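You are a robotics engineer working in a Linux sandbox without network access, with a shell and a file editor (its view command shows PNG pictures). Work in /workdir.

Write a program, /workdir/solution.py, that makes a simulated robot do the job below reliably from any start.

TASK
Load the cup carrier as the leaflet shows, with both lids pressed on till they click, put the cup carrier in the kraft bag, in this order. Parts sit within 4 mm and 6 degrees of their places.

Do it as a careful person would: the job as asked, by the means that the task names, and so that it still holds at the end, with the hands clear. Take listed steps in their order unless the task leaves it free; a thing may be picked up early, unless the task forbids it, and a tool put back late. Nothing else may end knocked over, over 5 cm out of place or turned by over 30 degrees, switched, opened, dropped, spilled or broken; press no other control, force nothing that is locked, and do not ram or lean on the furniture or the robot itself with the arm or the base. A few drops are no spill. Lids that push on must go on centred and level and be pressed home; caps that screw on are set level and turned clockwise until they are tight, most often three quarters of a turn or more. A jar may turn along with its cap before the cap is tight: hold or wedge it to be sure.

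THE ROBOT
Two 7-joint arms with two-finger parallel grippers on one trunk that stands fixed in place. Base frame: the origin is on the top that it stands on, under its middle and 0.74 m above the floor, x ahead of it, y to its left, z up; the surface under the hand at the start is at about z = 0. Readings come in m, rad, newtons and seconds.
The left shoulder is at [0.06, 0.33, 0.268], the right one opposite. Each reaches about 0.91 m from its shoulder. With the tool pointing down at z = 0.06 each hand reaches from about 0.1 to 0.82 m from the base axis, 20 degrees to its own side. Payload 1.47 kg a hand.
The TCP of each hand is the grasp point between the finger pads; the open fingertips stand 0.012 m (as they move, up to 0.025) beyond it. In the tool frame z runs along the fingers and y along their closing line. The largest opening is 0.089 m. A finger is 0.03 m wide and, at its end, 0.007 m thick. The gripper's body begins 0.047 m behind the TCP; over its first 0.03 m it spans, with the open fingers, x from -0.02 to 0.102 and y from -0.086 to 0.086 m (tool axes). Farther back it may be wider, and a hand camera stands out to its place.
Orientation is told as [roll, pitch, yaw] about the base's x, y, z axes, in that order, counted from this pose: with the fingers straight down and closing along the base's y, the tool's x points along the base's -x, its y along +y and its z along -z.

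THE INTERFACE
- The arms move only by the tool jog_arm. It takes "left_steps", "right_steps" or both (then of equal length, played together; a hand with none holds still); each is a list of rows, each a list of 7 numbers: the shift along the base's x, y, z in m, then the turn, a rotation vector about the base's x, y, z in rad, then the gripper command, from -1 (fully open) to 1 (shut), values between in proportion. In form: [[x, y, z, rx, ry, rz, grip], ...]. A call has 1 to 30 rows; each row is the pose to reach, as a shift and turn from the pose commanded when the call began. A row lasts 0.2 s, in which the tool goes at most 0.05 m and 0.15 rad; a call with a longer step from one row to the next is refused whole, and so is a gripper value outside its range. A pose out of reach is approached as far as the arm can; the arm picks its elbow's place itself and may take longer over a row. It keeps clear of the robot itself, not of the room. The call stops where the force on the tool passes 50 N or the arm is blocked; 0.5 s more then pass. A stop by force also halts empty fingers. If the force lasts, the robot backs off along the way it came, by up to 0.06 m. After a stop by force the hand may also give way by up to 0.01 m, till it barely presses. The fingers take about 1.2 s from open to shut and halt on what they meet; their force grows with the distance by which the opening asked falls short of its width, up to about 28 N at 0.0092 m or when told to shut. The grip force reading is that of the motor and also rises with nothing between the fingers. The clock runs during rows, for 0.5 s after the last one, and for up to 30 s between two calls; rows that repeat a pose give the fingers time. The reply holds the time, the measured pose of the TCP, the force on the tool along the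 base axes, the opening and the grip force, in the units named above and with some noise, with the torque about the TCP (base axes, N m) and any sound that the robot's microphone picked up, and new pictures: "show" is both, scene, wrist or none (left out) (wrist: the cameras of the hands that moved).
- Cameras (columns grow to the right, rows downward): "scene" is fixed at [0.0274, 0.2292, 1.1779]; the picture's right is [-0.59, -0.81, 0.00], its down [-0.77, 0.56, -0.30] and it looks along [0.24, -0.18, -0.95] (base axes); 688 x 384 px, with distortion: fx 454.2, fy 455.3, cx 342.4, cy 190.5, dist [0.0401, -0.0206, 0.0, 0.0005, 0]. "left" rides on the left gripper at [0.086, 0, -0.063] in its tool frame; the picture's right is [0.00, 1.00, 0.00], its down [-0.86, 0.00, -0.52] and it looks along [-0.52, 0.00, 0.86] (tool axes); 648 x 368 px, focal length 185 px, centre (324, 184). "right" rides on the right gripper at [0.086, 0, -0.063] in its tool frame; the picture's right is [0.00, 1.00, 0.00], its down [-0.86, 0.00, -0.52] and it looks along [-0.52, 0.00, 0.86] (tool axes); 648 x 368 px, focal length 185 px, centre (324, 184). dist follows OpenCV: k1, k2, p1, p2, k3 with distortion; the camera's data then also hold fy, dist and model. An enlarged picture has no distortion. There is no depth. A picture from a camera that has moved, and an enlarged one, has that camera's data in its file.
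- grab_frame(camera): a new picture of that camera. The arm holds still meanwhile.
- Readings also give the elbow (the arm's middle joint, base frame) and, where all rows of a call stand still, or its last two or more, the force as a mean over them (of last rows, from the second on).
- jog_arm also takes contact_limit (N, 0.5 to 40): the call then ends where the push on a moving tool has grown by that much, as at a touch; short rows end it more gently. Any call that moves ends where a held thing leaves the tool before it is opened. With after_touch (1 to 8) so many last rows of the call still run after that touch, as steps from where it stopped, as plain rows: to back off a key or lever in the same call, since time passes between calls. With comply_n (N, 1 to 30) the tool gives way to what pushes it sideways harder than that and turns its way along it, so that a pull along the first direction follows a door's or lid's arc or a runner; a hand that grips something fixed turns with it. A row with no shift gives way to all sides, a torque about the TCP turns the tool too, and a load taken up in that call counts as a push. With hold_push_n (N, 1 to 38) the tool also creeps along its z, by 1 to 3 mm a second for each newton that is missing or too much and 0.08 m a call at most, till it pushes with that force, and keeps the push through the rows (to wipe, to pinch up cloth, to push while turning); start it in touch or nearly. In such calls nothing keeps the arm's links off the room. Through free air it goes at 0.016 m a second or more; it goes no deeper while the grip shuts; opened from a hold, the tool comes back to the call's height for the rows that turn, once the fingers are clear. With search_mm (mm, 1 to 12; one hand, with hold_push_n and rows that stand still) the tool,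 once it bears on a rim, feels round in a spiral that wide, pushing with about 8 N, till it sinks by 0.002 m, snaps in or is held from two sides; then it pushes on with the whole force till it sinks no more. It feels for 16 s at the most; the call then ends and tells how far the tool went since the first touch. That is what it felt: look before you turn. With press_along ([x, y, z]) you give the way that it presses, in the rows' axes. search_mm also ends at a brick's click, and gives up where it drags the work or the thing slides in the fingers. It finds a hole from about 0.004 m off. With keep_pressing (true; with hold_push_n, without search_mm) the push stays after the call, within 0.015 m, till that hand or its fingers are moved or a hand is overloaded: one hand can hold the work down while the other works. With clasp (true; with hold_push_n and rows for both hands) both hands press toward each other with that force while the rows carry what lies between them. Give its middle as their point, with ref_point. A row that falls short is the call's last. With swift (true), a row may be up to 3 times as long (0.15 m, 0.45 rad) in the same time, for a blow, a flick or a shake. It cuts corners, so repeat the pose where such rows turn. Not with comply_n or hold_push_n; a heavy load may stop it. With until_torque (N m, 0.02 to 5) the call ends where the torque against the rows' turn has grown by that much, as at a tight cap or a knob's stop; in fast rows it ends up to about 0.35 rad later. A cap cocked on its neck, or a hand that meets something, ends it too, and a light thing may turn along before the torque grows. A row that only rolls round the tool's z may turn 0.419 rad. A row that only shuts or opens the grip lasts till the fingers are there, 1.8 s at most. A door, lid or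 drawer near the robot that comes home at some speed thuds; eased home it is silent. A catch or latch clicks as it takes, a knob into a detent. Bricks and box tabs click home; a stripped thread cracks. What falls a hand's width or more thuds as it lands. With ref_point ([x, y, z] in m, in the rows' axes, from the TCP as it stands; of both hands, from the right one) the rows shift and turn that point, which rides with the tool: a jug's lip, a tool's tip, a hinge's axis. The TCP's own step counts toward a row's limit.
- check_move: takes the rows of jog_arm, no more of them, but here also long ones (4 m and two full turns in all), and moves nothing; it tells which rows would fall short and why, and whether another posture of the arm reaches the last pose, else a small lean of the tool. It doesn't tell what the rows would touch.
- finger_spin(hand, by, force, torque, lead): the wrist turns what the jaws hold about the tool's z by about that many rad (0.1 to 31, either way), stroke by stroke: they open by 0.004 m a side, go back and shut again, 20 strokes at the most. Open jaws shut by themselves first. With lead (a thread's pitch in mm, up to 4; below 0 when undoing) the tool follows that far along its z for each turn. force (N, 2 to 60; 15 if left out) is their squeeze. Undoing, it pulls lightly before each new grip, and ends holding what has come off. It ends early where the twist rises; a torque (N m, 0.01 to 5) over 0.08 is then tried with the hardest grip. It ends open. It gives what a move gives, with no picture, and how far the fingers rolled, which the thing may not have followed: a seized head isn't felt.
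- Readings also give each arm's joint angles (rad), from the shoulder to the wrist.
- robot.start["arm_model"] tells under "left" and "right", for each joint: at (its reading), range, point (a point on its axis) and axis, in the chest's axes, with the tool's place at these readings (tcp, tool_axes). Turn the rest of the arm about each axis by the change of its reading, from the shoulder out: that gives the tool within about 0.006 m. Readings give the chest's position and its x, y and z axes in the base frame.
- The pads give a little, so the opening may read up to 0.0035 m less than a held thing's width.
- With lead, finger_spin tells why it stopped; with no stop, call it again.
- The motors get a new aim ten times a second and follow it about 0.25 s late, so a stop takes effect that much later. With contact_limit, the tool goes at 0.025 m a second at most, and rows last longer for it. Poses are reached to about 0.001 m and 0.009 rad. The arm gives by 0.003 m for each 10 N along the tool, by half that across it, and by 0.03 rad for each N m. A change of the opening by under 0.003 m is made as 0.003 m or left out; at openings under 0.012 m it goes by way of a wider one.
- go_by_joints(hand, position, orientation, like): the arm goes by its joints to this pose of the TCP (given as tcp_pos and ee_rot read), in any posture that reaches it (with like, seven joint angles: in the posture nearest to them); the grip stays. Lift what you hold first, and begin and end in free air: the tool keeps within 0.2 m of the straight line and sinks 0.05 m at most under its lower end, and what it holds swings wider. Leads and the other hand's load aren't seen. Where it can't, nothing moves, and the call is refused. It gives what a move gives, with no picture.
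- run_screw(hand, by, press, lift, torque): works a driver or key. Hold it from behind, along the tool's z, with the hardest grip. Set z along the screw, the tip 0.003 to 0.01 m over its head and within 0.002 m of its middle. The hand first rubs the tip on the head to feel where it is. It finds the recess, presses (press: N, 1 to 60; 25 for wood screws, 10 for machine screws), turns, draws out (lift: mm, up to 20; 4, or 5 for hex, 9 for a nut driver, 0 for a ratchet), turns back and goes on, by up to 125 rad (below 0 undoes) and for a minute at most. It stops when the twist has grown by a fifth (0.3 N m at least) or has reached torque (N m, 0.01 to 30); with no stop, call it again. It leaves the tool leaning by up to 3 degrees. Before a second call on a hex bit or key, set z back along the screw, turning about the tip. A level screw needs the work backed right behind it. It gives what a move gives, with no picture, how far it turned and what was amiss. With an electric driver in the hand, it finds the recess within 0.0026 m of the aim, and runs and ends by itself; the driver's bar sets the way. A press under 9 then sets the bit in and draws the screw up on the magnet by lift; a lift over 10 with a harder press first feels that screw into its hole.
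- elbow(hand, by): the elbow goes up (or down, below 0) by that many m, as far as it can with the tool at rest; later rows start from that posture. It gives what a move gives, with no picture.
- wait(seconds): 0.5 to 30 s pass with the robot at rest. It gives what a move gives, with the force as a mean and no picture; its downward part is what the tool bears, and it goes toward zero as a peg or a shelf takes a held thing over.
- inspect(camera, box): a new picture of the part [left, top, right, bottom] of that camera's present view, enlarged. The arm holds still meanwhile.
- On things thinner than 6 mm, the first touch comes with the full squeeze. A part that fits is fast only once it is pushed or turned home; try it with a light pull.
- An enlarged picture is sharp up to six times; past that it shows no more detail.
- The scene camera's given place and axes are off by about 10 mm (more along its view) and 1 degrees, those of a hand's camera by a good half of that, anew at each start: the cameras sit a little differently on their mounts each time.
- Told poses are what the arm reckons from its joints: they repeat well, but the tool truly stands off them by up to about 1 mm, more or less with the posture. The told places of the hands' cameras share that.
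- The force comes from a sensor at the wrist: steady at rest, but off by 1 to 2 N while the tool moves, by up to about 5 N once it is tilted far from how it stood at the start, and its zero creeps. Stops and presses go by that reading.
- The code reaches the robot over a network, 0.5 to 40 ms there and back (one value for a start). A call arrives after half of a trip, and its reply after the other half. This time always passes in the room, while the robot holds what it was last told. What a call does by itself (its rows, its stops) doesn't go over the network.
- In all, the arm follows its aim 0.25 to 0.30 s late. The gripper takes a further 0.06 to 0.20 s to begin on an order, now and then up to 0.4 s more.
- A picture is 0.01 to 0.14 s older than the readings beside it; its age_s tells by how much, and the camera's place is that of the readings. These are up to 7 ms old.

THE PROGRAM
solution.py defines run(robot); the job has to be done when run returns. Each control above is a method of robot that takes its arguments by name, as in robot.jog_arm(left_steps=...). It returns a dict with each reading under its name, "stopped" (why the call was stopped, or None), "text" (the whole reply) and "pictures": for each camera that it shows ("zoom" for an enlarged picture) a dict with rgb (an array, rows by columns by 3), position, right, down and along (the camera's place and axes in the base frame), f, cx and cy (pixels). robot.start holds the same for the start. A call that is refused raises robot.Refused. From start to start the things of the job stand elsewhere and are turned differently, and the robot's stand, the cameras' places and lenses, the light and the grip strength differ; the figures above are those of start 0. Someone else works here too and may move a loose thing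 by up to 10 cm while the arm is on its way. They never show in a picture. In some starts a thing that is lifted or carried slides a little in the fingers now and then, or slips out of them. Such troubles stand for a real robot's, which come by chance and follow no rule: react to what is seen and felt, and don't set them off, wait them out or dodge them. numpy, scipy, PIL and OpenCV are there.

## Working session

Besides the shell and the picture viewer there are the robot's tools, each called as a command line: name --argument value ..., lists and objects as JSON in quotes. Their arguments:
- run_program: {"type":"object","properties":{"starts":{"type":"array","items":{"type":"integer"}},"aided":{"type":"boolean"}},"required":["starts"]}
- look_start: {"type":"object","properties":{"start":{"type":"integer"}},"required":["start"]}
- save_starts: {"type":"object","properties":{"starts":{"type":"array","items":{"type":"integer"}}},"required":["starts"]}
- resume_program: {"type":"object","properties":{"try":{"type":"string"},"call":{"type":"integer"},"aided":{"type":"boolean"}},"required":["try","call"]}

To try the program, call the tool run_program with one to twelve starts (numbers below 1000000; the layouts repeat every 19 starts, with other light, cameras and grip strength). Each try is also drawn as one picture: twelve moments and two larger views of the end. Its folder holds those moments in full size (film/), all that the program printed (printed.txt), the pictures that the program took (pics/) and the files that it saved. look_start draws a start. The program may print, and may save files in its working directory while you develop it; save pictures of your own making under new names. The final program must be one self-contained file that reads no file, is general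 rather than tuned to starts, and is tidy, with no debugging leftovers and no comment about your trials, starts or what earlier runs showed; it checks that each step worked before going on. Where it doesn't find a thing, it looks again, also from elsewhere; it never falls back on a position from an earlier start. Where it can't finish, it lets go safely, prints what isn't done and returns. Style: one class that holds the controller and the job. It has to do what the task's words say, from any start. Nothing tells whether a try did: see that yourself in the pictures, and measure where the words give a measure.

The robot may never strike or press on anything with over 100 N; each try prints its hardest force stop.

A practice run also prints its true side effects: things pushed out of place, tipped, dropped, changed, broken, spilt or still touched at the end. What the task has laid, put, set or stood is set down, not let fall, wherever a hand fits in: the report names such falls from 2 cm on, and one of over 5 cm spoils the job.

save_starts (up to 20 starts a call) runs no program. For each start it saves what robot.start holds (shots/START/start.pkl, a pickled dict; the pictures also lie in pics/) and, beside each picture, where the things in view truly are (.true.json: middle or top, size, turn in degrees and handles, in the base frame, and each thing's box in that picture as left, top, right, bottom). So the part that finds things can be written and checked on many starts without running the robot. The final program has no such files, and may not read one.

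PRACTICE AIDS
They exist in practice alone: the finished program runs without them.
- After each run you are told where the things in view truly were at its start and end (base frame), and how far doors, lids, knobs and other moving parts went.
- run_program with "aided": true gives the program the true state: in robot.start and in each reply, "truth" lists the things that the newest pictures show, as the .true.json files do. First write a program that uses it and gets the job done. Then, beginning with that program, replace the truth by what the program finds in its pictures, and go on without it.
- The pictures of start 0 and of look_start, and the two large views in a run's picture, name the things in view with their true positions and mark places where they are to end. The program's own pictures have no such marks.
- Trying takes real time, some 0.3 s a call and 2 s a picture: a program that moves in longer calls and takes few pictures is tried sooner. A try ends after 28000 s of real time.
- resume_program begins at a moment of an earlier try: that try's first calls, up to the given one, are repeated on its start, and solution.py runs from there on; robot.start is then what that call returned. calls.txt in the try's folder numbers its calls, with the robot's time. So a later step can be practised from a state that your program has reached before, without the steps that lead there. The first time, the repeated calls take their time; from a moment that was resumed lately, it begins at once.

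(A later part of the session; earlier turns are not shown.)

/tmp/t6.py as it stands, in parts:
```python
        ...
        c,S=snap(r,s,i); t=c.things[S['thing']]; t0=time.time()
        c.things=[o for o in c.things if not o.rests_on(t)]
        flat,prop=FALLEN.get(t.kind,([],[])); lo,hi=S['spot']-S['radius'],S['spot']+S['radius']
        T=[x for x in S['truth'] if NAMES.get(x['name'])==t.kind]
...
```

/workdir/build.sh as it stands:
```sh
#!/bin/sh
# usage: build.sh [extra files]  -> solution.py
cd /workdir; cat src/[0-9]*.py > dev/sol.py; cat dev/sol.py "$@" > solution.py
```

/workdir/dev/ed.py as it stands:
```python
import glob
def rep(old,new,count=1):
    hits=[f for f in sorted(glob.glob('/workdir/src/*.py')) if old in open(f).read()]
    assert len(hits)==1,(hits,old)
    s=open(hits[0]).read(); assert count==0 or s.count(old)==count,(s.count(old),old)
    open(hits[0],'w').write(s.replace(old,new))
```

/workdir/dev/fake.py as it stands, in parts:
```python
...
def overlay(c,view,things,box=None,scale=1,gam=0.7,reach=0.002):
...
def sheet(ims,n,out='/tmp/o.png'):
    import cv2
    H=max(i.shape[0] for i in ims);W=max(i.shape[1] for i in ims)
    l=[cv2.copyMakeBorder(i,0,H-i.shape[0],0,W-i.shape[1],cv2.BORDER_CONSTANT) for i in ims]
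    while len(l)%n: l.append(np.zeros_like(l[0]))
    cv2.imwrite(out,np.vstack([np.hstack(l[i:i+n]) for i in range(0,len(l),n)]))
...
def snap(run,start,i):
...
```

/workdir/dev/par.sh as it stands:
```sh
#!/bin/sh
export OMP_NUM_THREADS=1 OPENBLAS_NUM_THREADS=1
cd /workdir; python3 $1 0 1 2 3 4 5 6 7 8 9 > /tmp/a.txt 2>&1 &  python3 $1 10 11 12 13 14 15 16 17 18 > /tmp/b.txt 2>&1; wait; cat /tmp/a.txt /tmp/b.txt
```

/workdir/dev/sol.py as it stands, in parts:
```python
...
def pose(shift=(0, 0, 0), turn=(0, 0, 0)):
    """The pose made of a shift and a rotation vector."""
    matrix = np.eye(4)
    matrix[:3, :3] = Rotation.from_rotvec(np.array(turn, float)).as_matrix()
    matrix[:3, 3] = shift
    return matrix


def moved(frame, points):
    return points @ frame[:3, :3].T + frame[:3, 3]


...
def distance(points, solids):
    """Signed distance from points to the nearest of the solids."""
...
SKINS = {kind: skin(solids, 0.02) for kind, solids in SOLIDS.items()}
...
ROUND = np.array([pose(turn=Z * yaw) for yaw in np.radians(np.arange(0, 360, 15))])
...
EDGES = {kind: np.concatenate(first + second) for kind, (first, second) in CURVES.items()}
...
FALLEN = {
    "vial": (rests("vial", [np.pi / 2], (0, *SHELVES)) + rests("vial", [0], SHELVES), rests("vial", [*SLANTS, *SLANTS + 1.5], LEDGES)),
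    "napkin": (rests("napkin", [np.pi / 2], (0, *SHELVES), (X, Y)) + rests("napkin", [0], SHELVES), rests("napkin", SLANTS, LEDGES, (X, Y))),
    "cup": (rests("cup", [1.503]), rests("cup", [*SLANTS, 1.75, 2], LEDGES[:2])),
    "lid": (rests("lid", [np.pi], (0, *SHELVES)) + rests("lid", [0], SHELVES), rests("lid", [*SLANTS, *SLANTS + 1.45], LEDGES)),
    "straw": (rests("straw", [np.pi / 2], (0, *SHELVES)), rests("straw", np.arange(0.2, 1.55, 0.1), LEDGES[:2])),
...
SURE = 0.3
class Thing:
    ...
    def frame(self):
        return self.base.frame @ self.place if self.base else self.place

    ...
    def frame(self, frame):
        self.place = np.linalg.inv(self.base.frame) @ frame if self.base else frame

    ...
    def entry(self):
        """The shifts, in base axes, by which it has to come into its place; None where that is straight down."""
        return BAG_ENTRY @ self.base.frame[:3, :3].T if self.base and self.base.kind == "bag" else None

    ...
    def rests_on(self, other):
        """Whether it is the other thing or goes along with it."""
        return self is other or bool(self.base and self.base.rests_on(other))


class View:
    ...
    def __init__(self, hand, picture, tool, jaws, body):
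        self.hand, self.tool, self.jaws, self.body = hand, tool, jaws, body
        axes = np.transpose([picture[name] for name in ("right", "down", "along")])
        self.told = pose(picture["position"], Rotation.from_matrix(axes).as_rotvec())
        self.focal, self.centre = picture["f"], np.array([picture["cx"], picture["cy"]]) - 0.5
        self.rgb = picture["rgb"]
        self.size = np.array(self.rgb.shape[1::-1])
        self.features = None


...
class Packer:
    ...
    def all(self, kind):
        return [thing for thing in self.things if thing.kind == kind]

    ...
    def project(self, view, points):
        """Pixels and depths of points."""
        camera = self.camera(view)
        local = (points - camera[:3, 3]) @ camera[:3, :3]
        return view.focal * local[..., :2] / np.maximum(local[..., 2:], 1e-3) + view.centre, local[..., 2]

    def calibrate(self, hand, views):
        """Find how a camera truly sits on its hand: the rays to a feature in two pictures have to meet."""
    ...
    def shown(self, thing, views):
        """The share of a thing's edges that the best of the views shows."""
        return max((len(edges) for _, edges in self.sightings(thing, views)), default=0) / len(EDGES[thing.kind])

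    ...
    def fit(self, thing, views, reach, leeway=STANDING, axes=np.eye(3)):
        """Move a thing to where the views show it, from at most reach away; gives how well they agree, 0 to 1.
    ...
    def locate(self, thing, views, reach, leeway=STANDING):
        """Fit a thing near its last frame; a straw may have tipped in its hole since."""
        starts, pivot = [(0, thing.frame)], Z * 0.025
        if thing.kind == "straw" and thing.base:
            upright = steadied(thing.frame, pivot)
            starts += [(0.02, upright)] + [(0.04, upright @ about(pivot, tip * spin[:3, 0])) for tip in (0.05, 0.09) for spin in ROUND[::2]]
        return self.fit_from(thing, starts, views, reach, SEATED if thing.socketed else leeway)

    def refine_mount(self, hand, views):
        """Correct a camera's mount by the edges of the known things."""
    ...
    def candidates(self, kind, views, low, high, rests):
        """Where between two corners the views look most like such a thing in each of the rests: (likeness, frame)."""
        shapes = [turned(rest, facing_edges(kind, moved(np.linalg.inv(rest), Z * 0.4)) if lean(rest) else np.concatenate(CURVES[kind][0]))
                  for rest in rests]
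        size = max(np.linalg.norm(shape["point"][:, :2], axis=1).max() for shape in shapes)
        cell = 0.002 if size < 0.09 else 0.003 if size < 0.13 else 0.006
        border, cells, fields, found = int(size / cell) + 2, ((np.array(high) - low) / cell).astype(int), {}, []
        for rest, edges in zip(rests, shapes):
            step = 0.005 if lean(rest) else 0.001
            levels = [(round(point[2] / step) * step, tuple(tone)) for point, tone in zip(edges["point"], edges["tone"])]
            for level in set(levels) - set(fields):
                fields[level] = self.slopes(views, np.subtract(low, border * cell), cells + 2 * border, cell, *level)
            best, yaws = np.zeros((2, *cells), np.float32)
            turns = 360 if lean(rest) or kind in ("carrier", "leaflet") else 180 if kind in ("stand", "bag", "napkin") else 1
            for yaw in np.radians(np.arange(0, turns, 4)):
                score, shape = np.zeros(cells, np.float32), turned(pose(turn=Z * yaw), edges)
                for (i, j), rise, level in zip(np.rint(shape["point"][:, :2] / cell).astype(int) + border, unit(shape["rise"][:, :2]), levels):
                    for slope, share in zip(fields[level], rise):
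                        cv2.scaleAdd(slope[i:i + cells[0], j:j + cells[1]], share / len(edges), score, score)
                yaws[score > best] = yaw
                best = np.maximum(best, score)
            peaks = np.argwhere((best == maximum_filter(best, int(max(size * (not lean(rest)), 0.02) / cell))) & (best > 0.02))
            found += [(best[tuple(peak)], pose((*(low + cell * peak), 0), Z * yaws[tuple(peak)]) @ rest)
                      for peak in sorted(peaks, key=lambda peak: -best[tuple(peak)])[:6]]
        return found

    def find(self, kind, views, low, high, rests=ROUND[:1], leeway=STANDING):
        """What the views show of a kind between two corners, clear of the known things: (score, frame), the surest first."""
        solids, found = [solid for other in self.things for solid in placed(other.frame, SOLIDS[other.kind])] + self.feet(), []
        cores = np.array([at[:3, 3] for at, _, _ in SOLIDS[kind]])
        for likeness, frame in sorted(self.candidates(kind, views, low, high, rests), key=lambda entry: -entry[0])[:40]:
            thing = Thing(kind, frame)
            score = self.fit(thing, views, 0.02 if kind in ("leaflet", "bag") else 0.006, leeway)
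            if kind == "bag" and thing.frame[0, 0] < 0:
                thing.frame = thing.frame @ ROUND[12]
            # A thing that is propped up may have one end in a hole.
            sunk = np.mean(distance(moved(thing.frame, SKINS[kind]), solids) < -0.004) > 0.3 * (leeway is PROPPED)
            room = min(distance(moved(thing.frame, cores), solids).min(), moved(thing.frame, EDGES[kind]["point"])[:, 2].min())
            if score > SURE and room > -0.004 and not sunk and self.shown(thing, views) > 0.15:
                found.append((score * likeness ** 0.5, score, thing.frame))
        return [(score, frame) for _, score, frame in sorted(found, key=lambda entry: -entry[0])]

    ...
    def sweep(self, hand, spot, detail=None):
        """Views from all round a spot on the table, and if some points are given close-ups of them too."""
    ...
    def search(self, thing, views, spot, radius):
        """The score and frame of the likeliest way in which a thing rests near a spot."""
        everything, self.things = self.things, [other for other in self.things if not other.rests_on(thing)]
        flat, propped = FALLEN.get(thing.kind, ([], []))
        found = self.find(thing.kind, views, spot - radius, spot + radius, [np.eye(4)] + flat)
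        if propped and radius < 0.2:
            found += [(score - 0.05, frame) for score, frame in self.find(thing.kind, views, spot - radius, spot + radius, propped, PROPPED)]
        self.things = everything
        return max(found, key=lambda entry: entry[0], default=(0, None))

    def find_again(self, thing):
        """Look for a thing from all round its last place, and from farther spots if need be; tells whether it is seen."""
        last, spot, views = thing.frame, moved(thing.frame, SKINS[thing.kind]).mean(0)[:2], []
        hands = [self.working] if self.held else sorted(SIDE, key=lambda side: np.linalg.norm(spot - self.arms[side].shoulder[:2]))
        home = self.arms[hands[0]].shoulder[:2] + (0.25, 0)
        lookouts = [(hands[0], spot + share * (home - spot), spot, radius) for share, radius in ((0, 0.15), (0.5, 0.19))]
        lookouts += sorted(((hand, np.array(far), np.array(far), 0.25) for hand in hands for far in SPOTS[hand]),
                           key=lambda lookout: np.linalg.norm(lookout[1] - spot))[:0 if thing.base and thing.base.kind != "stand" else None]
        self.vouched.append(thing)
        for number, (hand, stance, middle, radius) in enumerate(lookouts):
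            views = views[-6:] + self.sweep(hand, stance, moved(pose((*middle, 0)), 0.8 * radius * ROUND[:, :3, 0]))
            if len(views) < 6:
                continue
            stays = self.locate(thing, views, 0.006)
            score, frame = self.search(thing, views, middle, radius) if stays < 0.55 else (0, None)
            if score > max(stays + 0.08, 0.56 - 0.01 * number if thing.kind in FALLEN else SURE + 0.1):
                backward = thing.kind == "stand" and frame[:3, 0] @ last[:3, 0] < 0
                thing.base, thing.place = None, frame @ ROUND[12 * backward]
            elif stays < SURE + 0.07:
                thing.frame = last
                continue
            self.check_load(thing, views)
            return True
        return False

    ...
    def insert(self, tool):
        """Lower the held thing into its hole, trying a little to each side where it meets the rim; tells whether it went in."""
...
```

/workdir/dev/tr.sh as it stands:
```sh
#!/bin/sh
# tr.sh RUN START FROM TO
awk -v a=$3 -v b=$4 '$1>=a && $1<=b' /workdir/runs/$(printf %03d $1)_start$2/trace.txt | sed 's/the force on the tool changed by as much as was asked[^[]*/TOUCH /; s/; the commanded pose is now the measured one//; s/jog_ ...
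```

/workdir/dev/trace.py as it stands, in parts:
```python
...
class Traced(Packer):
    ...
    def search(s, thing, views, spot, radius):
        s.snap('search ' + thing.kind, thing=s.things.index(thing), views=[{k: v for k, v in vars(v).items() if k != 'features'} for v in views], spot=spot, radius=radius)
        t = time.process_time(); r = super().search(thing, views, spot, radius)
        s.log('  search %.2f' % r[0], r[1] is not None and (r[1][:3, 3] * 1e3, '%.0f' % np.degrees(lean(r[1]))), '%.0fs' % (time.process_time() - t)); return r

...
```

View /tmp/o.png

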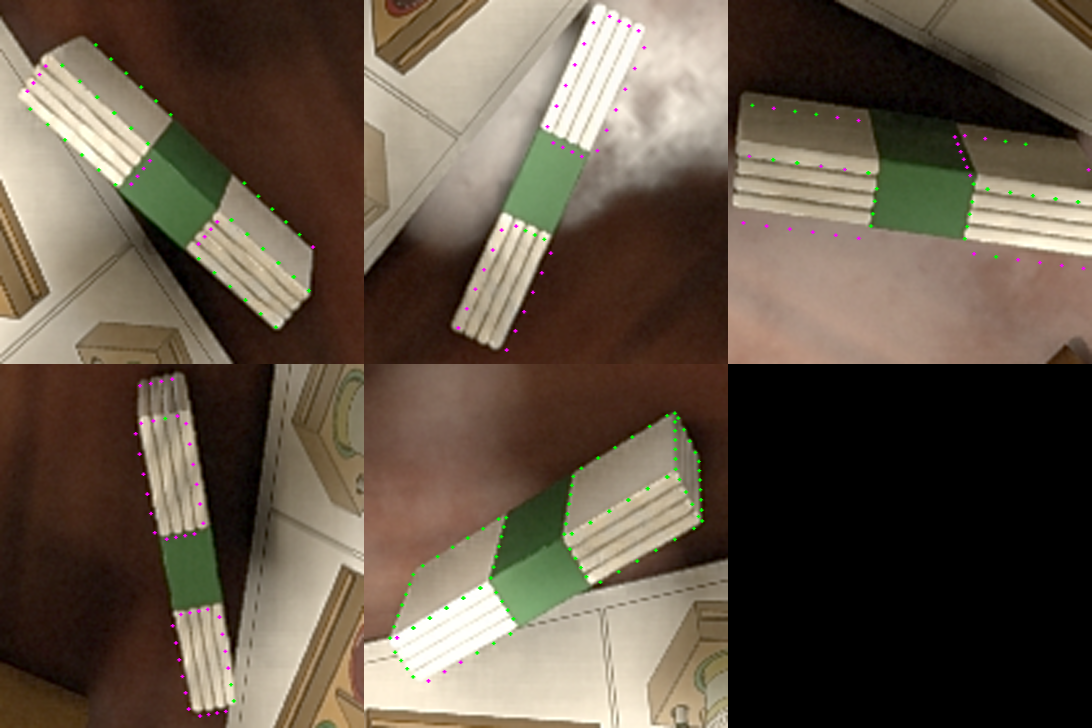

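```bash
cd /workdir && cat > /tmp/t10.py <<'EOF'
import sys,time; sys.path.insert(0,'dev')
from fake import *; from sol import *
c,S=snap(43,47,19); t=c.things[S['thing']]; V=S['views']; print([v.hand for v in V])
car=c.all('carrier')[0]
def rep():
    for x in (car,t,c.all('cup')[1]):
        f=x.frame; q=c.fit(x,V,0.006); f=x.frame; o=[]
        for v in V[1::2]:
            x.frame=f; o.append('%.2f %s'%(c.fit(x,[v],0.006),((x.frame[:2,3]-f[:2,3])*1e3).round(1)))
        x.frame=f; print(x.kind,round(q,2),o)
t.frame=pose((0.447,-0.081,0),Z*np.radians(110))@FALLEN['napkin'][0][1]
rep()
for k in range(3):
    c.refine_mount(V[0].hand,V); print(c.mounts[V[0].hand]*1e3)
rep()
print(c.calibrate(V[0].hand,[setattr(v,'features',None) or v for v in V[::2]]), c.mounts[V[0].hand]*1e3); rep()
EOF
python3 /tmp/t10.py; dev/tr.sh 43 47 0 200 | grep -E "zoom|HELD" | head -20
```

```text
['right', 'right', 'right', 'right', 'right', 'right', 'right', 'right', 'right', 'right']
carrier 0.52 ['0.79 [-0.7 -1.6]', '0.81 [ 0.8 -1. ]', '0.88 [0.9 2.1]', '0.82 [-0.   2.3]', '0.82 [-2.3  0.5]']
napkin 0.55 ['0.68 [ 0.7 -1.3]', '0.69 [ 1.9 -0.8]', '0.84 [2.2 1. ]', '0.93 [0.6 1.7]', '0.77 [-0.6 -0.2]']
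cup 0.58 ['0.73 [-0.5 -2.6]', '0.79 [ 0.5 -2.3]', '0.86 [1.1 0.3]', '0.76 [-0.5  0.6]', '0.94 [-1.3 -0.5]']
[6.691 1.902 0.592 4.464 7.216 1.416]
[6.653 2.369 0.78  5.396 7.347 1.392]
[6.628 2.639 0.856 6.063 7.407 1.405]
carrier 0.78 ['0.78 [ 0.1 -0.4]', '0.81 [-0.1 -0.3]', '0.88 [0.  0.8]', '0.83 [0.7 0.8]', '0.83 [-0.5 -0. ]']
napkin 0.79 ['0.68 [0.1 0.1]', '0.69 [-0.3  0. ]', '0.84 [-0.   0.2]', '0.93 [0.  0.3]', '0.77 [-0.2 -0.2]']
cup 0.7 ['0.73 [ 0.1 -0. ]', '0.79 [-0.3 -0.3]', '0.86 [0.1 0.7]', '0.76 [0.2 0.5]', '0.94 [0.3 0.7]']
172 [ 6.963  0.102 -0.432  2.532  6.283  3.885]
carrier 0.5 ['0.79 [-1.5 -1. ]', '0.82 [ 0.1 -0.8]', '0.88 [1.1 1.9]', '0.87 [-0.  3.]', '0.82 [-2.7  1.7]']
napkin 0.56 ['0.68 [ 0.6 -1.7]', '0.69 [ 2.2 -1.5]', '0.84 [3.  0.2]', '0.93 [1.4 1.4]', '0.77 [-0.4 -0. ]']
cup 0.59 ['0.73 [-0.3 -0.1]', '0.79 [ 0.8 -0.1]', '0.87 [2.1 2.2]', '0.76 [0.6 3.2]', '0.93 [-0.9  2.1]']
 101   146    fit#5 zoom vial q 0.68 n 71 d [ 1.6 -0.3  2.3] [ 0.  -0.  -0.1] err [ 1.1 -0.3  2.3] tilt 0.0/0
 105   149    fit#11 zoom vial q 0.67 n 73 d [0.2 0.1 0.3] [ 0.  0. -0.] err [ 0.8 -0.2  0.3] tilt 0.0/0
 138   198    fit#15 zoom vial q 0.87 n 75 d [ 0.3 -1.   0.7] [-0.  -0.  -0.2] err [ 0.7 -0.9  1. ] tilt 90.0/90
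 172   262    fit#22 zoom vial q 0.89 n 81 d [ 0.5 -0.   1.4] [ 0.  -0.   0.1] err [2.4 0.5 1.7] tilt 90.0/90
 176   266    fit#26 zoom vial q 0.85 n 75 d [-0.4  0.  -0.8] [ 0.  -0.   0.1] err [ 1.5  0.1 -0.5] tilt 90.0/90
 184   278    fit#28 zoom carrier q 0.78 n 73 d [ 0.1 -0.7 -1.9] [0.  0.  0.3] err [ 0.2 -1.2 -2.4] tilt 0.0/0
 185   278    fit#29 HELD vial q 0.69 d [-0.6 -0.1 -0.6] [ 0.   0.1 -0. ] err [0.7 0.5 1.2] tilt 0.3/0
 189   281    fit#31 zoom carrier q 0.73 n 106 d [-1.4 -1.1 -1.5] [-0.  -0.  -0.5] err [-0.9 -1.3 -2. ] tilt 0.0/0
 190   281    fit#32 HELD vial q 0.69 d [ 0.4 -0.2 -0. ] [ 0. -0.  0.] err [0.2 0.2 1.3] tilt 0.2/0
 198   290    fit#34 zoom vial q 0.64 n 45 d [-0.2 -0.7  0.5] [-0.2 -0.6 -0. ] err [ 0.4 -0.5  0.5] tilt 0.6/0
```

```bash
cd /workdir && python3 - <<'EOF'
import sys; sys.path.insert(0,'dev')
from ed import rep
rep('''        self.vouched.append(thing)
        for number, (hand, stance, middle, radius) in enumerate(lookouts):
            views = views[-6:] + self.sweep(hand, stance, moved(pose((*middle, 0)), 0.8 * radius * ROUND[:, :3, 0]))
            if len(views) < 6:
                continue
            stays = self.locate(thing, views, 0.006)
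            score, frame = self.search(thing, views, middle, radius) if stays < 0.55 else (0, None)
            if score > max(stays + 0.08, 0.56 - 0.01 * number if thing.kind in FALLEN else SURE + 0.1):
''','''        self.vouched.append(thing)
        for number, (hand, stance, middle, radius) in enumerate(lookouts):
            views = views[-6:] + self.sweep(hand, stance, moved(pose((*middle, 0)), 0.8 * radius * ROUND[:, :3, 0]))
            if len(views) < 6:
                continue
            for _ in range(3):
                self.refine_mount(hand, views)
            stays = self.locate(thing, views, 0.006)
            found += self.search(thing, views, middle, radius) if stays < 0.55 else []
            score, frame = max(found, key=lambda entry: entry[0])
            if score > max(stays + 0.08, 0.57 - 0.015 * number if thing.kind in FALLEN else SURE + 0.1):
''')
rep('''        last, spot, views = thing.frame, moved(thing.frame, SKINS[thing.kind]).mean(0)[:2], []
''','''        last, spot, views, found = thing.frame, moved(thing.frame, SKINS[thing.kind]).mean(0)[:2], [], [(0, None)]
''')
rep('''        """The score and frame of the likeliest way in which a thing rests near a spot."""''','''        """The ways in which a thing seems to rest near a spot: (score, frame)."""''')
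rep('''        return max(found, key=lambda entry: entry[0], default=(0, None))
''','''        return found
''')
s=open('dev/trace.py').read()
s=s.replace('''r = super().search(thing, views, spot, radius)
''','''R = super().search(thing, views, spot, radius); r = max(R, key=lambda e: e[0], default=(0, None))
''').replace("""'%.0fs' % (time.process_time() - t)); return r""","""'%.0fs' % (time.process_time() - t)); return R""")
open('dev/trace.py','w').write(s)
s=open('/tmp/t6.py').read()
s=s.replace("        c.things=[o for o in c.things if not o.rests_on(t)]\n","        [c.refine_mount(S['views'][-1].hand,S['views']) for _ in range(3)]\n        c.things=[o for o in c.things if not o.rests_on(t)]\n")
open('/tmp/t6.py','w').write(s)
EOF
./build.sh dev/trace.py; python3 /tmp/t6.py 43:47:19 43:47:15 43:47:16 43:49:12 43:49:13 > /tmp/a.txt & python3 /tmp/t6.py 38:40 38:46:19; wait; cat /tmp/a.txt
```

```text
40 1 vial 0.80 sh0.79 1mm 90/90, 0.35 sh0.82 54mm 90/90 2s || 0.86 sh0.79 1mm 89/90, 0.39 sh0.82 54mm 92/90 10s
40 4 vial 0.76 sh0.79 1mm 90/90, 0.37 sh0.82 55mm 90/90 2s || 0.79 sh0.79 1mm 90/90, 0.57 sh0.82 8mm 70/90 9s
40 9 napkin 0.47 sh0.24 7mm 90/90 1s || 0.87 sh0.36 1mm 90/90, 0.48 sh0.33 57mm 91/90 5s
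40 15 cup 0.76 sh0.53 1mm 86/86 1s || 0.76 sh0.53 1mm 86/86 7s
40 19 lid 0.69 sh0.62 1mm 0/0 2s || 0.71 sh0.62 1mm 1/0, 0.41 sh0.44 9mm 155/0 9s
40 23 lid 0.87 sh0.41 0mm 180/180 2s || 0.88 sh0.41 0mm 179/180, 0.50 sh0.60 16mm 4/180 9s
40 27 lid 0.81 sh0.39 0mm 180/180 2s || 0.80 sh0.39 0mm 180/180, 0.47 sh0.60 17mm 12/180 9s
40 30 lid 0.80 sh0.39 0mm 180/180 2s || 0.80 sh0.39 0mm 179/180, 0.46 sh0.60 18mm 13/180 9s
40 32 lid 0.86 sh0.41 ? 2s || 0.85 sh0.41 ?, 0.50 sh0.16 ? 9s
40 34 lid 0.87 sh0.41 ? 2s || 0.86 sh0.41 ?, 0.49 sh0.60 ? 9s
40 37 lid 0.87 sh0.41 ? 2s || 0.86 sh0.41 ?, 0.49 sh0.61 ? 9s
40 40 lid 0.87 sh0.41 ? 2s || 0.86 sh0.41 ?, 0.49 sh0.61 ? 9s
46 19 lid 0.85 sh0.41 1mm 180/180 2s || 0.84 sh0.41 1mm 178/180, 0.43 sh0.62 17mm 4/180 10s
47 19 napkin 0.78 sh0.56 1mm 90/90 2s || 0.72 sh0.44 2mm 90/90, 0.37 sh0.40 60mm 81/90 7s
47 15 cup  2s ||  8s
47 16 cup  3s || 0.65 sh0.46 1mm 86/86, 0.42 sh0.49 8mm 89/86 10s
49 12 napkin 0.32 sh0.38 21mm 90/117 2s || 0.79 sh0.43 1mm 62/117, 0.70 sh0.35 79mm 90/117 7s
49 13 napkin  4s || 0.81 sh0.43 1mm 62/117, 0.46 sh0.31 4mm 108/117 10s
```

```bash
cd /workdir && cat > /tmp/t12.py <<'EOF'
import sys,time; sys.path.insert(0,'dev')
from fake import *; from sol import *
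r,s,i=map(int,sys.argv[1].split(':'))
c,S=snap(r,s,i); t=c.things[S['thing']]; V=S['views']
[c.refine_mount(V[-1].hand,V) for _ in range(3)]
F=sorted(c.search(t,V,S['spot'],S['radius']),key=lambda e:-e[0]); G=[]
for q,f in F:
    if all(np.linalg.norm(moved(f,Z*0.04)-moved(g,Z*0.04))>0.005 for _,g in G): G.append((q,f))
ims=[]
for q,f in G[:2]:
    print(q,f[:3]); t.base=None; t.frame=f
    for v in [v for v in V if v.focal>190][:4]:
        p=c.project(v,moved(t.frame,Z*0.045))[0].astype(int); x=int(np.clip(p[0]-80,0,488)); y=int(np.clip(p[1]-80,0,208))
        ims.append(overlay(c,v,[t],box=(x,y,x+160,y+160),scale=2))
sheet(ims,4)
EOF
python3 /tmp/t12.py 43:49:12
```

```text
0.7485563806252667 [[ 0.996 -0.021  0.091  0.27 ]
 [ 0.09   0.466 -0.88   0.561]
 [-0.024  0.884  0.466  0.005]]
0.6527474643145779 [[ 0.303 -0.047  0.952  0.188]
 [ 0.939 -0.156 -0.307  0.47 ]
 [ 0.163  0.987 -0.003  0.039]]
```

View /tmp/o.png

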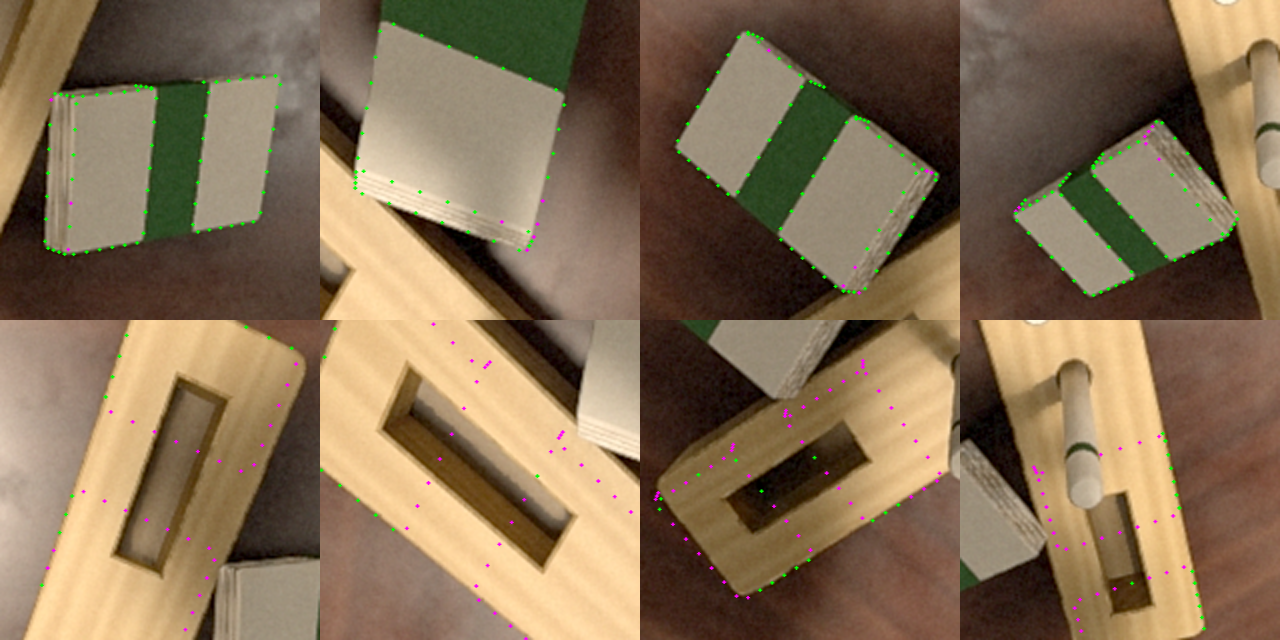

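```bash
cd /workdir && python3 - <<'EOF'
import sys; sys.path.insert(0,'dev')
from ed import rep
rep('''            score = self.fit(thing, views, 0.02 if kind in ("leaflet", "bag") else 0.006, leeway)
''','''            if self.fit(thing, views, 0.02 if kind in ("leaflet", "bag") else 0.006, leeway) < SURE:
                continue
            score = self.fit(thing, views, 0.004, leeway)
''')
EOF
./build.sh dev/trace.py; python3 /tmp/t6.py 43:47:19 43:47:16 43:49:12 43:49:13 38:43 38:45 > /tmp/a.txt & python3 /tmp/t6.py 41:43 41:47 41:48 41:49 40:40; wait; cat /tmp/a.txt
```

```text
43 3 napkin  3s || 0.82 sh0.43 1mm 56/123, 0.47 sh0.31 6mm 123/123 9s
43 11 straw 0.95 sh0.91 1mm 90/90, 0.57 sh0.83 27mm 90/90 3s || 0.93 sh0.89 1mm 90/90, 0.87 sh0.30 5mm 3/0 12s
43 14 straw 0.89 sh0.91 0mm 90/90, 0.56 sh0.89 27mm 90/90 3s || 0.90 sh0.91 1mm 90/90, 0.56 sh0.89 27mm 90/90 12s
47 3 napkin 0.72 sh0.43 0mm 90/90, 0.40 sh0.40 57mm 90/90 3s || 0.72 sh0.43 1mm 90/90, 0.33 sh0.31 56mm 90/90 8s
47 5 napkin 0.72 sh0.32 0mm 90/90, 0.34 sh0.27 56mm 90/90 3s || 0.63 sh0.24 1mm 90/90, 0.43 sh0.26 56mm 91/90 10s
47 7 napkin 0.66 sh0.29 1mm 90/90, 0.35 sh0.38 56mm 90/90 3s || 0.73 sh0.34 1mm 91/90, 0.44 sh0.25 57mm 91/90 8s
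48 3 napkin 0.76 sh0.41 1mm 0/180, 0.41 sh0.53 31mm 90/180 2s || 0.77 sh0.43 1mm 0/180, 0.52 sh0.41 7mm 11/180 8s
49 3 napkin 0.70 sh0.45 1mm 90/90, 0.41 sh0.53 55mm 90/90 3s || 0.71 sh0.44 1mm 90/90, 0.46 sh0.40 56mm 89/90 8s
40 2 lid  2s || 0.62 sh0.61 1mm 3/0, 0.31 sh0.39 108mm 87/0 10s
40 5 lid 0.71 sh0.61 1mm 0/0 2s || 0.71 sh0.61 1mm 0/0, 0.31 sh0.55 153mm 83/0 11s
40 7 lid 0.70 sh0.59 1mm 0/0 2s || 0.70 sh0.59 1mm 0/0, 0.33 sh0.46 167mm 86/0 11s
40 10 lid 0.74 sh0.57 1mm 0/0 2s || 0.75 sh0.57 1mm 0/0, 0.35 sh0.33 95mm 96/0 10s
47 19 napkin 0.79 sh0.56 1mm 90/90 2s || 0.70 sh0.44 2mm 90/90, 0.43 sh0.27 22mm 90/90 8s
47 16 cup  3s || 0.63 sh0.46 2mm 87/86, 0.46 sh0.48 6mm 87/86 12s
49 12 napkin 0.32 sh0.38 21mm 90/117 3s || 0.79 sh0.43 1mm 62/117, 0.44 sh0.31 5mm 107/117 8s
49 13 napkin  4s || 0.82 sh0.43 1mm 62/117, 0.45 sh0.31 5mm 108/117 13s
43 1 vial 0.82 sh0.79 1mm 90/90, 0.37 sh0.82 55mm 90/90 3s || 0.82 sh0.79 1mm 90/90, 0.37 sh0.76 19mm 47/90 10s
43 4 vial 0.80 sh0.79 1mm 90/90, 0.44 sh0.80 56mm 90/90 2s || 0.82 sh0.79 1mm 89/90, 0.54 sh0.82 13mm 91/90 10s
43 9 napkin 0.38 sh0.44 18mm 90/59, 0.31 sh0.38 15mm 90/59 3s || 0.78 sh0.50 1mm 58/59, 0.36 sh0.44 19mm 91/59 8s
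43 10 napkin 0.36 sh0.56 19mm 90/59 4s || 0.84 sh0.50 1mm 58/59, 0.55 sh0.51 5mm 67/59 13s
43 11 napkin  4s ||  4s
43 12 napkin  5s ||  5s
43 13 napkin  4s ||  4s
43 14 napkin  3s ||  3s
43 15 napkin 0.33 sh0.44 429mm 90/59 3s ||  3s
43 16 napkin  3s ||  3s
43 17 napkin  3s ||  3s
43 18 napkin  3s ||  3s
43 19 napkin  3s ||  3s
43 20 napkin  3s ||  3s
43 23 napkin 0.37 sh0.38 6mm 90/72, 0.37 sh0.44 14mm 90/72 3s || 0.76 sh0.48 1mm 72/72, 0.45 sh0.44 13mm 91/72 8s
43 24 napkin 0.40 sh0.48 8mm 90/72, 0.34 sh0.44 14mm 90/72 4s || 0.77 sh0.51 1mm 72/72, 0.38 sh0.51 57mm 72/72 13s
43 25 napkin 0.45 sh0.48 9mm 90/72, 0.40 sh0.56 17mm 90/72 5s ||  5s
43 26 napkin 0.31 sh0.48 8mm 90/72 4s ||  4s
43 27 napkin  4s ||  4s
43 28 napkin  3s ||  3s
43 29 napkin 0.33 sh0.44 428mm 90/72 3s ||  3s
43 30 napkin  3s ||  3s
43 31 napkin  2s ||  2s
43 32 napkin  3s ||  3s
43 33 napkin  3s ||  3s
43 34 napkin  3s ||  3s
43 37 napkin 0.38 sh0.38 6mm 90/72, 0.37 sh0.44 14mm 90/72 3s || 0.76 sh0.48 1mm 72/72, 0.46 sh0.44 11mm 94/72 8s
43 38 napkin 0.39 sh0.48 8mm 90/72, 0.35 sh0.44 14mm 90/72 4s || 0.77 sh0.51 1mm 72/72, 0.41 sh0.36 29mm 18/72 13s
43 39 napkin 0.45 sh0.48 8mm 90/72, 0.40 sh0.56 16mm 90/72 5s ||  5s
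43 40 napkin 0.30 sh0.48 8mm 90/72 4s ||  4s
43 41 napkin  4s ||  4s
43 42 napkin  3s ||  3s
43 43 napkin  3s ||  3s
43 44 napkin  3s ||  3s
43 45 napkin  3s ||  3s
43 46 napkin  3s ||  3s
43 47 napkin  3s ||  3s
43 48 napkin  3s ||  3s
43 51 napkin 0.38 sh0.38 5mm 90/74, 0.36 sh0.44 14mm 90/74 3s || 0.75 sh0.51 1mm 74/74, 0.46 sh0.43 9mm 93/74 8s
43 52 napkin 0.37 sh0.38 6mm 90/74, 0.35 sh0.44 14mm 90/74 4s || 0.81 sh0.51 1mm 74/74, 0.42 sh0.44 57mm 74/74 12s
43 53 napkin 0.41 sh0.38 7mm 90/74, 0.34 sh0.44 16mm 90/74 4s ||  4s
43 54 napkin 0.31 sh0.55 16mm 90/74 4s ||  4s
43 55 napkin  4s ||  4s
43 56 napkin  3s ||  3s
43 57 napkin  3s ||  3s
43 58 napkin  3s ||  3s
43 59 napkin  3s ||  3s
43 60 napkin  3s ||  3s
43 61 napkin  3s ||  3s
43 62 napkin  3s ||  3s
43 65 napkin 0.40 sh0.44 18mm 90/68, 0.40 sh0.38 11mm 90/68 3s || 0.77 sh0.51 1mm 68/68, 0.41 sh0.44 14mm 93/68 8s
43 66 napkin 0.38 sh0.47 11mm 90/68, 0.35 sh0.56 18mm 90/68 4s || 0.79 sh0.51 0mm 68/68, 0.40 sh0.37 30mm 24/68 13s
43 67 napkin 0.39 sh0.38 9mm 90/68, 0.36 sh0.44 16mm 90/68 5s ||  5s
43 68 napkin  4s ||  4s
43 69 napkin  4s ||  4s
43 70 napkin  3s ||  3s
43 71 napkin 0.32 sh0.44 426mm 90/68 3s ||  3s
43 72 napkin  3s ||  3s
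43 73 napkin  3s ||  3s
43 74 napkin  3s ||  3s
43 75 napkin  3s ||  3s
43 76 napkin  3s ||  3s
45 1 vial 0.79 sh0.79 0mm 90/90, 0.43 sh0.82 55mm 90/90 3s || 0.79 sh0.79 0mm 90/90, 0.36 sh0.79 20mm 130/90 10s
45 3 lid 0.90 sh0.43 0mm 180/180 2s || 0.90 sh0.43 1mm 179/180, 0.53 sh0.63 16mm 1/180 9s
45 6 vial 0.90 sh0.67 0mm 90/90, 0.40 sh0.84 55mm 90/90 2s || 0.90 sh0.67 0mm 90/90, 0.72 sh0.48 13mm 89/90 10s
45 10 napkin  2s || 0.83 sh0.43 1mm 56/123, 0.47 sh0.42 52mm 86/123 7s
45 14 cup 0.91 sh0.53 0mm 86/86 2s || 0.91 sh0.53 0mm 86/86, 0.36 sh0.85 74mm 95/86 8s
45 17 cup 0.86 sh0.80 1mm 0/0 2s || 0.86 sh0.80 1mm 0/0, 0.77 sh0.77 6mm 6/0 9s
```

```bash
cd /workdir && python3 - <<'EOF'
import sys; sys.path.insert(0,'dev')
from ed import rep
rep('''            room = min(distance(moved(thing.frame, cores), solids).min(), moved(thing.frame, EDGES[kind]["point"])[:, 2].min())
            if score > SURE and room > -0.004 and not sunk and self.shown(thing, views) > 0.15:
''','''            apart = distance(moved(thing.frame, cores), solids).min() > 0.003 and moved(thing.frame, EDGES[kind]["point"])[:, 2].min() > -0.004
            if score > SURE and apart and not sunk and self.shown(thing, views) > 0.15:
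''')
EOF
./build.sh dev/trace.py; python3 /tmp/t6.py 41:43:11 38:43:9; ls dev; cat dev/pl.py | head -30; dev/par.sh dev/pl.py | cut -c1-260
```

```text
43 11 straw 0.95 sh0.91 1mm 90/90, 0.57 sh0.83 27mm 90/90 3s || 0.93 sh0.89 1mm 90/90, 0.64 sh0.79 26mm 90/90 12s
43 9 napkin 0.38 sh0.44 18mm 90/59, 0.31 sh0.38 15mm 90/59 3s || 0.78 sh0.50 1mm 58/59, 0.36 sh0.44 19mm 91/59 8s
b2.py
ba0.py
ba1.py
base.py
c1.py
d1.py
drop.py
e1.py
e2.py
e3.py
e4.py
e5.py
e6.py
ed.py
errs.py
fake.py
g1.py
grid.py
kin.py
leaf.py
lidexp.py
lidexp2.py
m1.py
m2.py
m3.py
mc.py
ovl.py
p1.py
par.sh
par2.sh
pl.py
resume.py
s1.py
sheet.py
show.py
sol.py
tilts.py
tr.sh
trace.py
why.py
x5r.npy
import sys,time; sys.path.insert(0,'dev')
from fake import *; from sol import *
def show(p):
    return p.thing.kind[:3]+' %s%.0f %.1f/%.1f'%(p.hand[0],np.degrees(lean(p.pick.tool@DOWN)),p.pick.margin,p.place.margin)
for n in map(int,sys.argv[1:]):
    t=time.time(); c=Packer(Fake(n)); c.things=truths(load(n)['truth']); o=[]
    c.ground = Delaunay(np.vstack([moved(thing.frame, SKINS[thing.kind])[:, :2] for thing in c.things if thing.kind != "leaflet"]))
    for _ in range(16):
        if not c.undone(): break
        x=c.undone()[0]; p=c.next_move(x)
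        if not p: o.append(x.kind+' NONE'); break
        c.working=p.hand; p.thing.base=p.seat.base; p.thing.frame=p.place.tool@np.linalg.inv(p.way.tool)
        o.append(show(p) if p.seat.base else 'SHIFT %s %s'%(show(p),p.thing.frame[:2,3]))
    print(n,' | '.join(o),round(time.time()-t),flush=True)
Still running in the background as job /tmp/bash_jobs.1000/35aa832e1bed (pid 9677).
```

```bash
cd /workdir; cat /tmp/bash_jobs.1000/35aa832e1bed/stdout | tail -60; cat /tmp/bash_jobs.1000/35aa832e1bed/stderr | tail; ps aux | grep python | head; wc -l src/*.py
```

```text
errs.py
fake.py
g1.py
grid.py
kin.py
leaf.py
lidexp.py
lidexp2.py
m1.py
m2.py
m3.py
mc.py
ovl.py
p1.py
par.sh
par2.sh
pl.py
resume.py
s1.py
sheet.py
show.py
sol.py
tilts.py
tr.sh
trace.py
why.py
x5r.npy
import sys,time; sys.path.insert(0,'dev')
from fake import *; from sol import *
def show(p):
    return p.thing.kind[:3]+' %s%.0f %.1f/%.1f'%(p.hand[0],np.degrees(lean(p.pick.tool@DOWN)),p.pick.margin,p.place.margin)
for n in map(int,sys.argv[1:]):
    t=time.time(); c=Packer(Fake(n)); c.things=truths(load(n)['truth']); o=[]
    c.ground = Delaunay(np.vstack([moved(thing.frame, SKINS[thing.kind])[:, :2] for thing in c.things if thing.kind != "leaflet"]))
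    for _ in range(16):
        if not c.undone(): break
        x=c.undone()[0]; p=c.next_move(x)
        if not p: o.append(x.kind+' NONE'); break
        c.working=p.hand; p.thing.base=p.seat.base; p.thing.frame=p.place.tool@np.linalg.inv(p.way.tool)
        o.append(show(p) if p.seat.base else 'SHIFT %s %s'%(show(p),p.thing.frame[:2,3]))
    print(n,' | '.join(o),round(time.time()-t),flush=True)
0 via l17 1.0/1.0 | via l26 1.0/1.0 | SHIFT nap l41 1.0/1.0 [0.32 0.12] | nap l17 1.0/0.2 | cup l0 1.0/0.9 | cup l0 1.0/0.8 | lid l0 1.0/0.8 | lid r0 0.8/0.8 | str l0 1.0/1.0 | str l0 1.0/1.0 | car r0 1.0/1.0 57
1 via l17 1.0/1.0 | via r0 1.0/0.4 | SHIFT car r0 1.0/1.0 [0.16 0.1 ] | nap r34 0.6/0.5 | cup r0 1.0/0.9 | cup r0 0.9/0.9 | lid l9 1.0/0.8 | lid l0 1.0/0.8 | str l0 1.0/1.0 | str l0 1.0/1.0 | car r0 1.0/1.0 30
2 via l17 1.0/1.0 | via l0 1.0/0.4 | nap l34 0.6/0.5 | cup l0 1.0/0.9 | cup l0 1.0/0.9 | SHIFT car l0 1.0/1.0 [0.32 0.22] | lid l26 0.7/0.8 | lid l26 0.5/0.8 | str l0 1.0/1.0 | str l0 0.9/1.0 | car l0 1.0/1.0 33
3 via l17 1.0/1.0 | via l34 1.0/0.5 | nap l0 0.9/0.1 | cup l0 1.0/0.8 | cup l0 1.0/0.9 | lid l34 1.0/0.8 | lid l0 1.0/0.8 | str l0 1.0/1.0 | str l9 1.0/1.0 | car l0 1.0/1.0 198
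4 via l17 1.0/1.0 | via l17 1.0/1.0 | SHIFT nap l0 0.4/1.0 [0.18 0.04] | nap l17 1.0/0.2 | SHIFT car l0 1.0/1.0 [0.18 0.04] | cup l0 0.9/0.9 | cup l0 1.0/0.9 | lid l0 1.0/0.8 | lid r0 0.7/0.8 | str r17 1.0/1.0 | str r0 0.8/1.0 | car r0 1.0/1.0 48
5 via l17 1.0/1.0 | via l17 1.0/1.0 | SHIFT car l0 1.0/1.0 [ 0.24 -0.08] | nap l34 0.5/0.5 | cup l0 1.0/0.9 | cup l17 1.0/1.0 | lid l0 1.0/0.8 | lid l0 1.0/0.8 | str l0 1.0/1.0 | str l0 1.0/0.9 | car r0 1.0/1.0 27
6 via r17 0.9/1.0 | SHIFT car r0 1.0/1.0 [0.28 0.02] | via l17 1.0/1.0 | nap l34 0.4/0.5 | cup l0 1.0/0.9 | cup l0 1.0/0.9 | lid r9 0.9/0.8 | lid l0 1.0/0.8 | str l0 1.0/1.0 | str l0 1.0/1.0 | car r0 1.0/1.0 25
7 via l17 1.0/1.0 | via l0 0.3/0.4 | SHIFT nap l41 1.0/1.0 [0.1  0.16] | nap l34 0.9/0.4 | cup l0 1.0/0.9 | cup l0 1.0/0.9 | lid r9 0.7/0.8 | lid l17 1.0/0.8 | str l0 1.0/1.0 | str l0 1.0/0.8 | car r0 1.0/1.0 51
8 via l17 1.0/1.0 | via l9 1.0/0.6 | nap l34 0.6/0.5 | cup l17 0.9/1.0 | cup l0 1.0/0.8 | lid l0 1.0/0.8 | lid l0 1.0/0.8 | str l0 1.0/1.0 | str r0 1.0/1.0 | car r0 1.0/1.0 17
9 via l17 1.0/1.0 | via l17 1.0/1.0 | nap l34 0.6/0.5 | cup l0 1.0/0.9 | cup l0 1.0/0.5 | lid l0 1.0/0.8 | lid r17 0.4/0.8 | str r0 1.0/1.0 | str r0 1.0/1.0 | car r0 1.0/1.0 14
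10 via l26 0.3/1.0 | via l0 1.0/0.4 | nap l34 0.6/0.5 | cup l0 1.0/0.9 | cup l0 1.0/0.9 | lid l0 1.0/0.8 | lid l0 1.0/0.8 | str l0 1.0/1.0 | str r9 1.0/0.9 | car r0 1.0/1.0 17
11 via l17 1.0/1.0 | via l0 1.0/0.4 | nap l34 0.6/0.5 | cup r0 1.0/0.9 | cup l0 1.0/0.9 | lid l0 1.0/0.8 | lid l0 1.0/0.8 | str l0 1.0/1.0 | str l0 1.0/1.0 | car r0 1.0/1.0 13
12 via l17 1.0/1.0 | via r0 1.0/0.3 | nap r0 1.0/0.1 | cup r0 1.0/0.9 | cup r9 0.9/1.0 | lid l0 0.5/0.8 | lid l0 0.9/0.8 | str l0 1.0/1.0 | str r0 1.0/0.8 | car r0 1.0/1.0 196
13 via l26 1.0/0.8 | SHIFT car l0 1.0/1.0 [0.24 0.06] | via l17 1.0/1.0 | SHIFT nap l34 0.1/1.0 [0.36 0.32] | nap l17 1.0/0.2 | cup l0 1.0/0.9 | cup l0 1.0/0.9 | lid r0 0.6/0.8 | lid l0 1.0/0.8 | str l0 1.0/1.0 | str l0 1.0/1.0 | car r0 1.0/1.0 126
14 via l17 1.0/0.9 | via l17 1.0/1.0 | nap l34 0.6/0.5 | cup l0 1.0/0.9 | cup l0 1.0/0.5 | lid l0 1.0/0.8 | lid r9 0.9/0.8 | str l0 1.0/1.0 | str l0 1.0/1.0 | car r0 1.0/1.0 15
15 via l17 1.0/1.0 | via l17 1.0/1.0 | SHIFT nap l41 1.0/1.0 [0.14 0.16] | nap l17 1.0/0.2 | cup l0 0.9/0.7 | cup l0 1.0/0.9 | lid l0 1.0/0.8 | lid l26 0.6/0.8 | str l0 1.0/1.0 | str l0 1.0/1.0 | car r0 1.0/1.0 49
16 via l17 1.0/1.0 | via l0 1.0/0.4 | nap l34 0.6/0.5 | cup l0 1.0/0.9 | cup l9 1.0/0.5 | lid l26 1.0/0.8 | lid l0 1.0/0.8 | str l0 1.0/1.0 | str l0 1.0/1.0 | car l0 1.0/1.0 15
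17 via l17 1.0/1.0 | via l17 1.0/1.0 | SHIFT nap l41 1.0/1.0 [ 0.34 -0.14] | nap r17 1.0/0.2 | SHIFT car r9 0.3/1.0 [ 0.2  -0.16] | cup r0 1.0/0.9 | cup r9 1.0/1.0 | lid r0 0.5/0.8 | lid r0 1.0/0.8 | str r0 1.0/1.0 | str r0 1.0/1.0 | car r0 1.0/1.0 70
18 via l26 1.0/1.0 | via l17 1.0/1.0 | SHIFT nap l41 1.0/1.0 [0.22 0.  ] | nap l17 1.0/0.2 | cup l0 1.0/0.9 | cup l0 1.0/0.9 | lid l0 1.0/0.8 | lid r0 0.7/0.8 | str r0 1.0/1.0 | str r0 1.0/1.0 | car r0 1.0/1.0 55
agent     9720  0.0  0.0   4320  2648 ?        S    01:22   0:00 grep python
  185 src/00_head.py
   92 src/10_things.py
  146 src/12_edges.py
   98 src/15_class.py
   97 src/20_kin.py
  159 src/30_motion.py
  188 src/40_plan.py
  206 src/50_see.py
  180 src/60_find.py
  308 src/70_job.py
 1659 total
```

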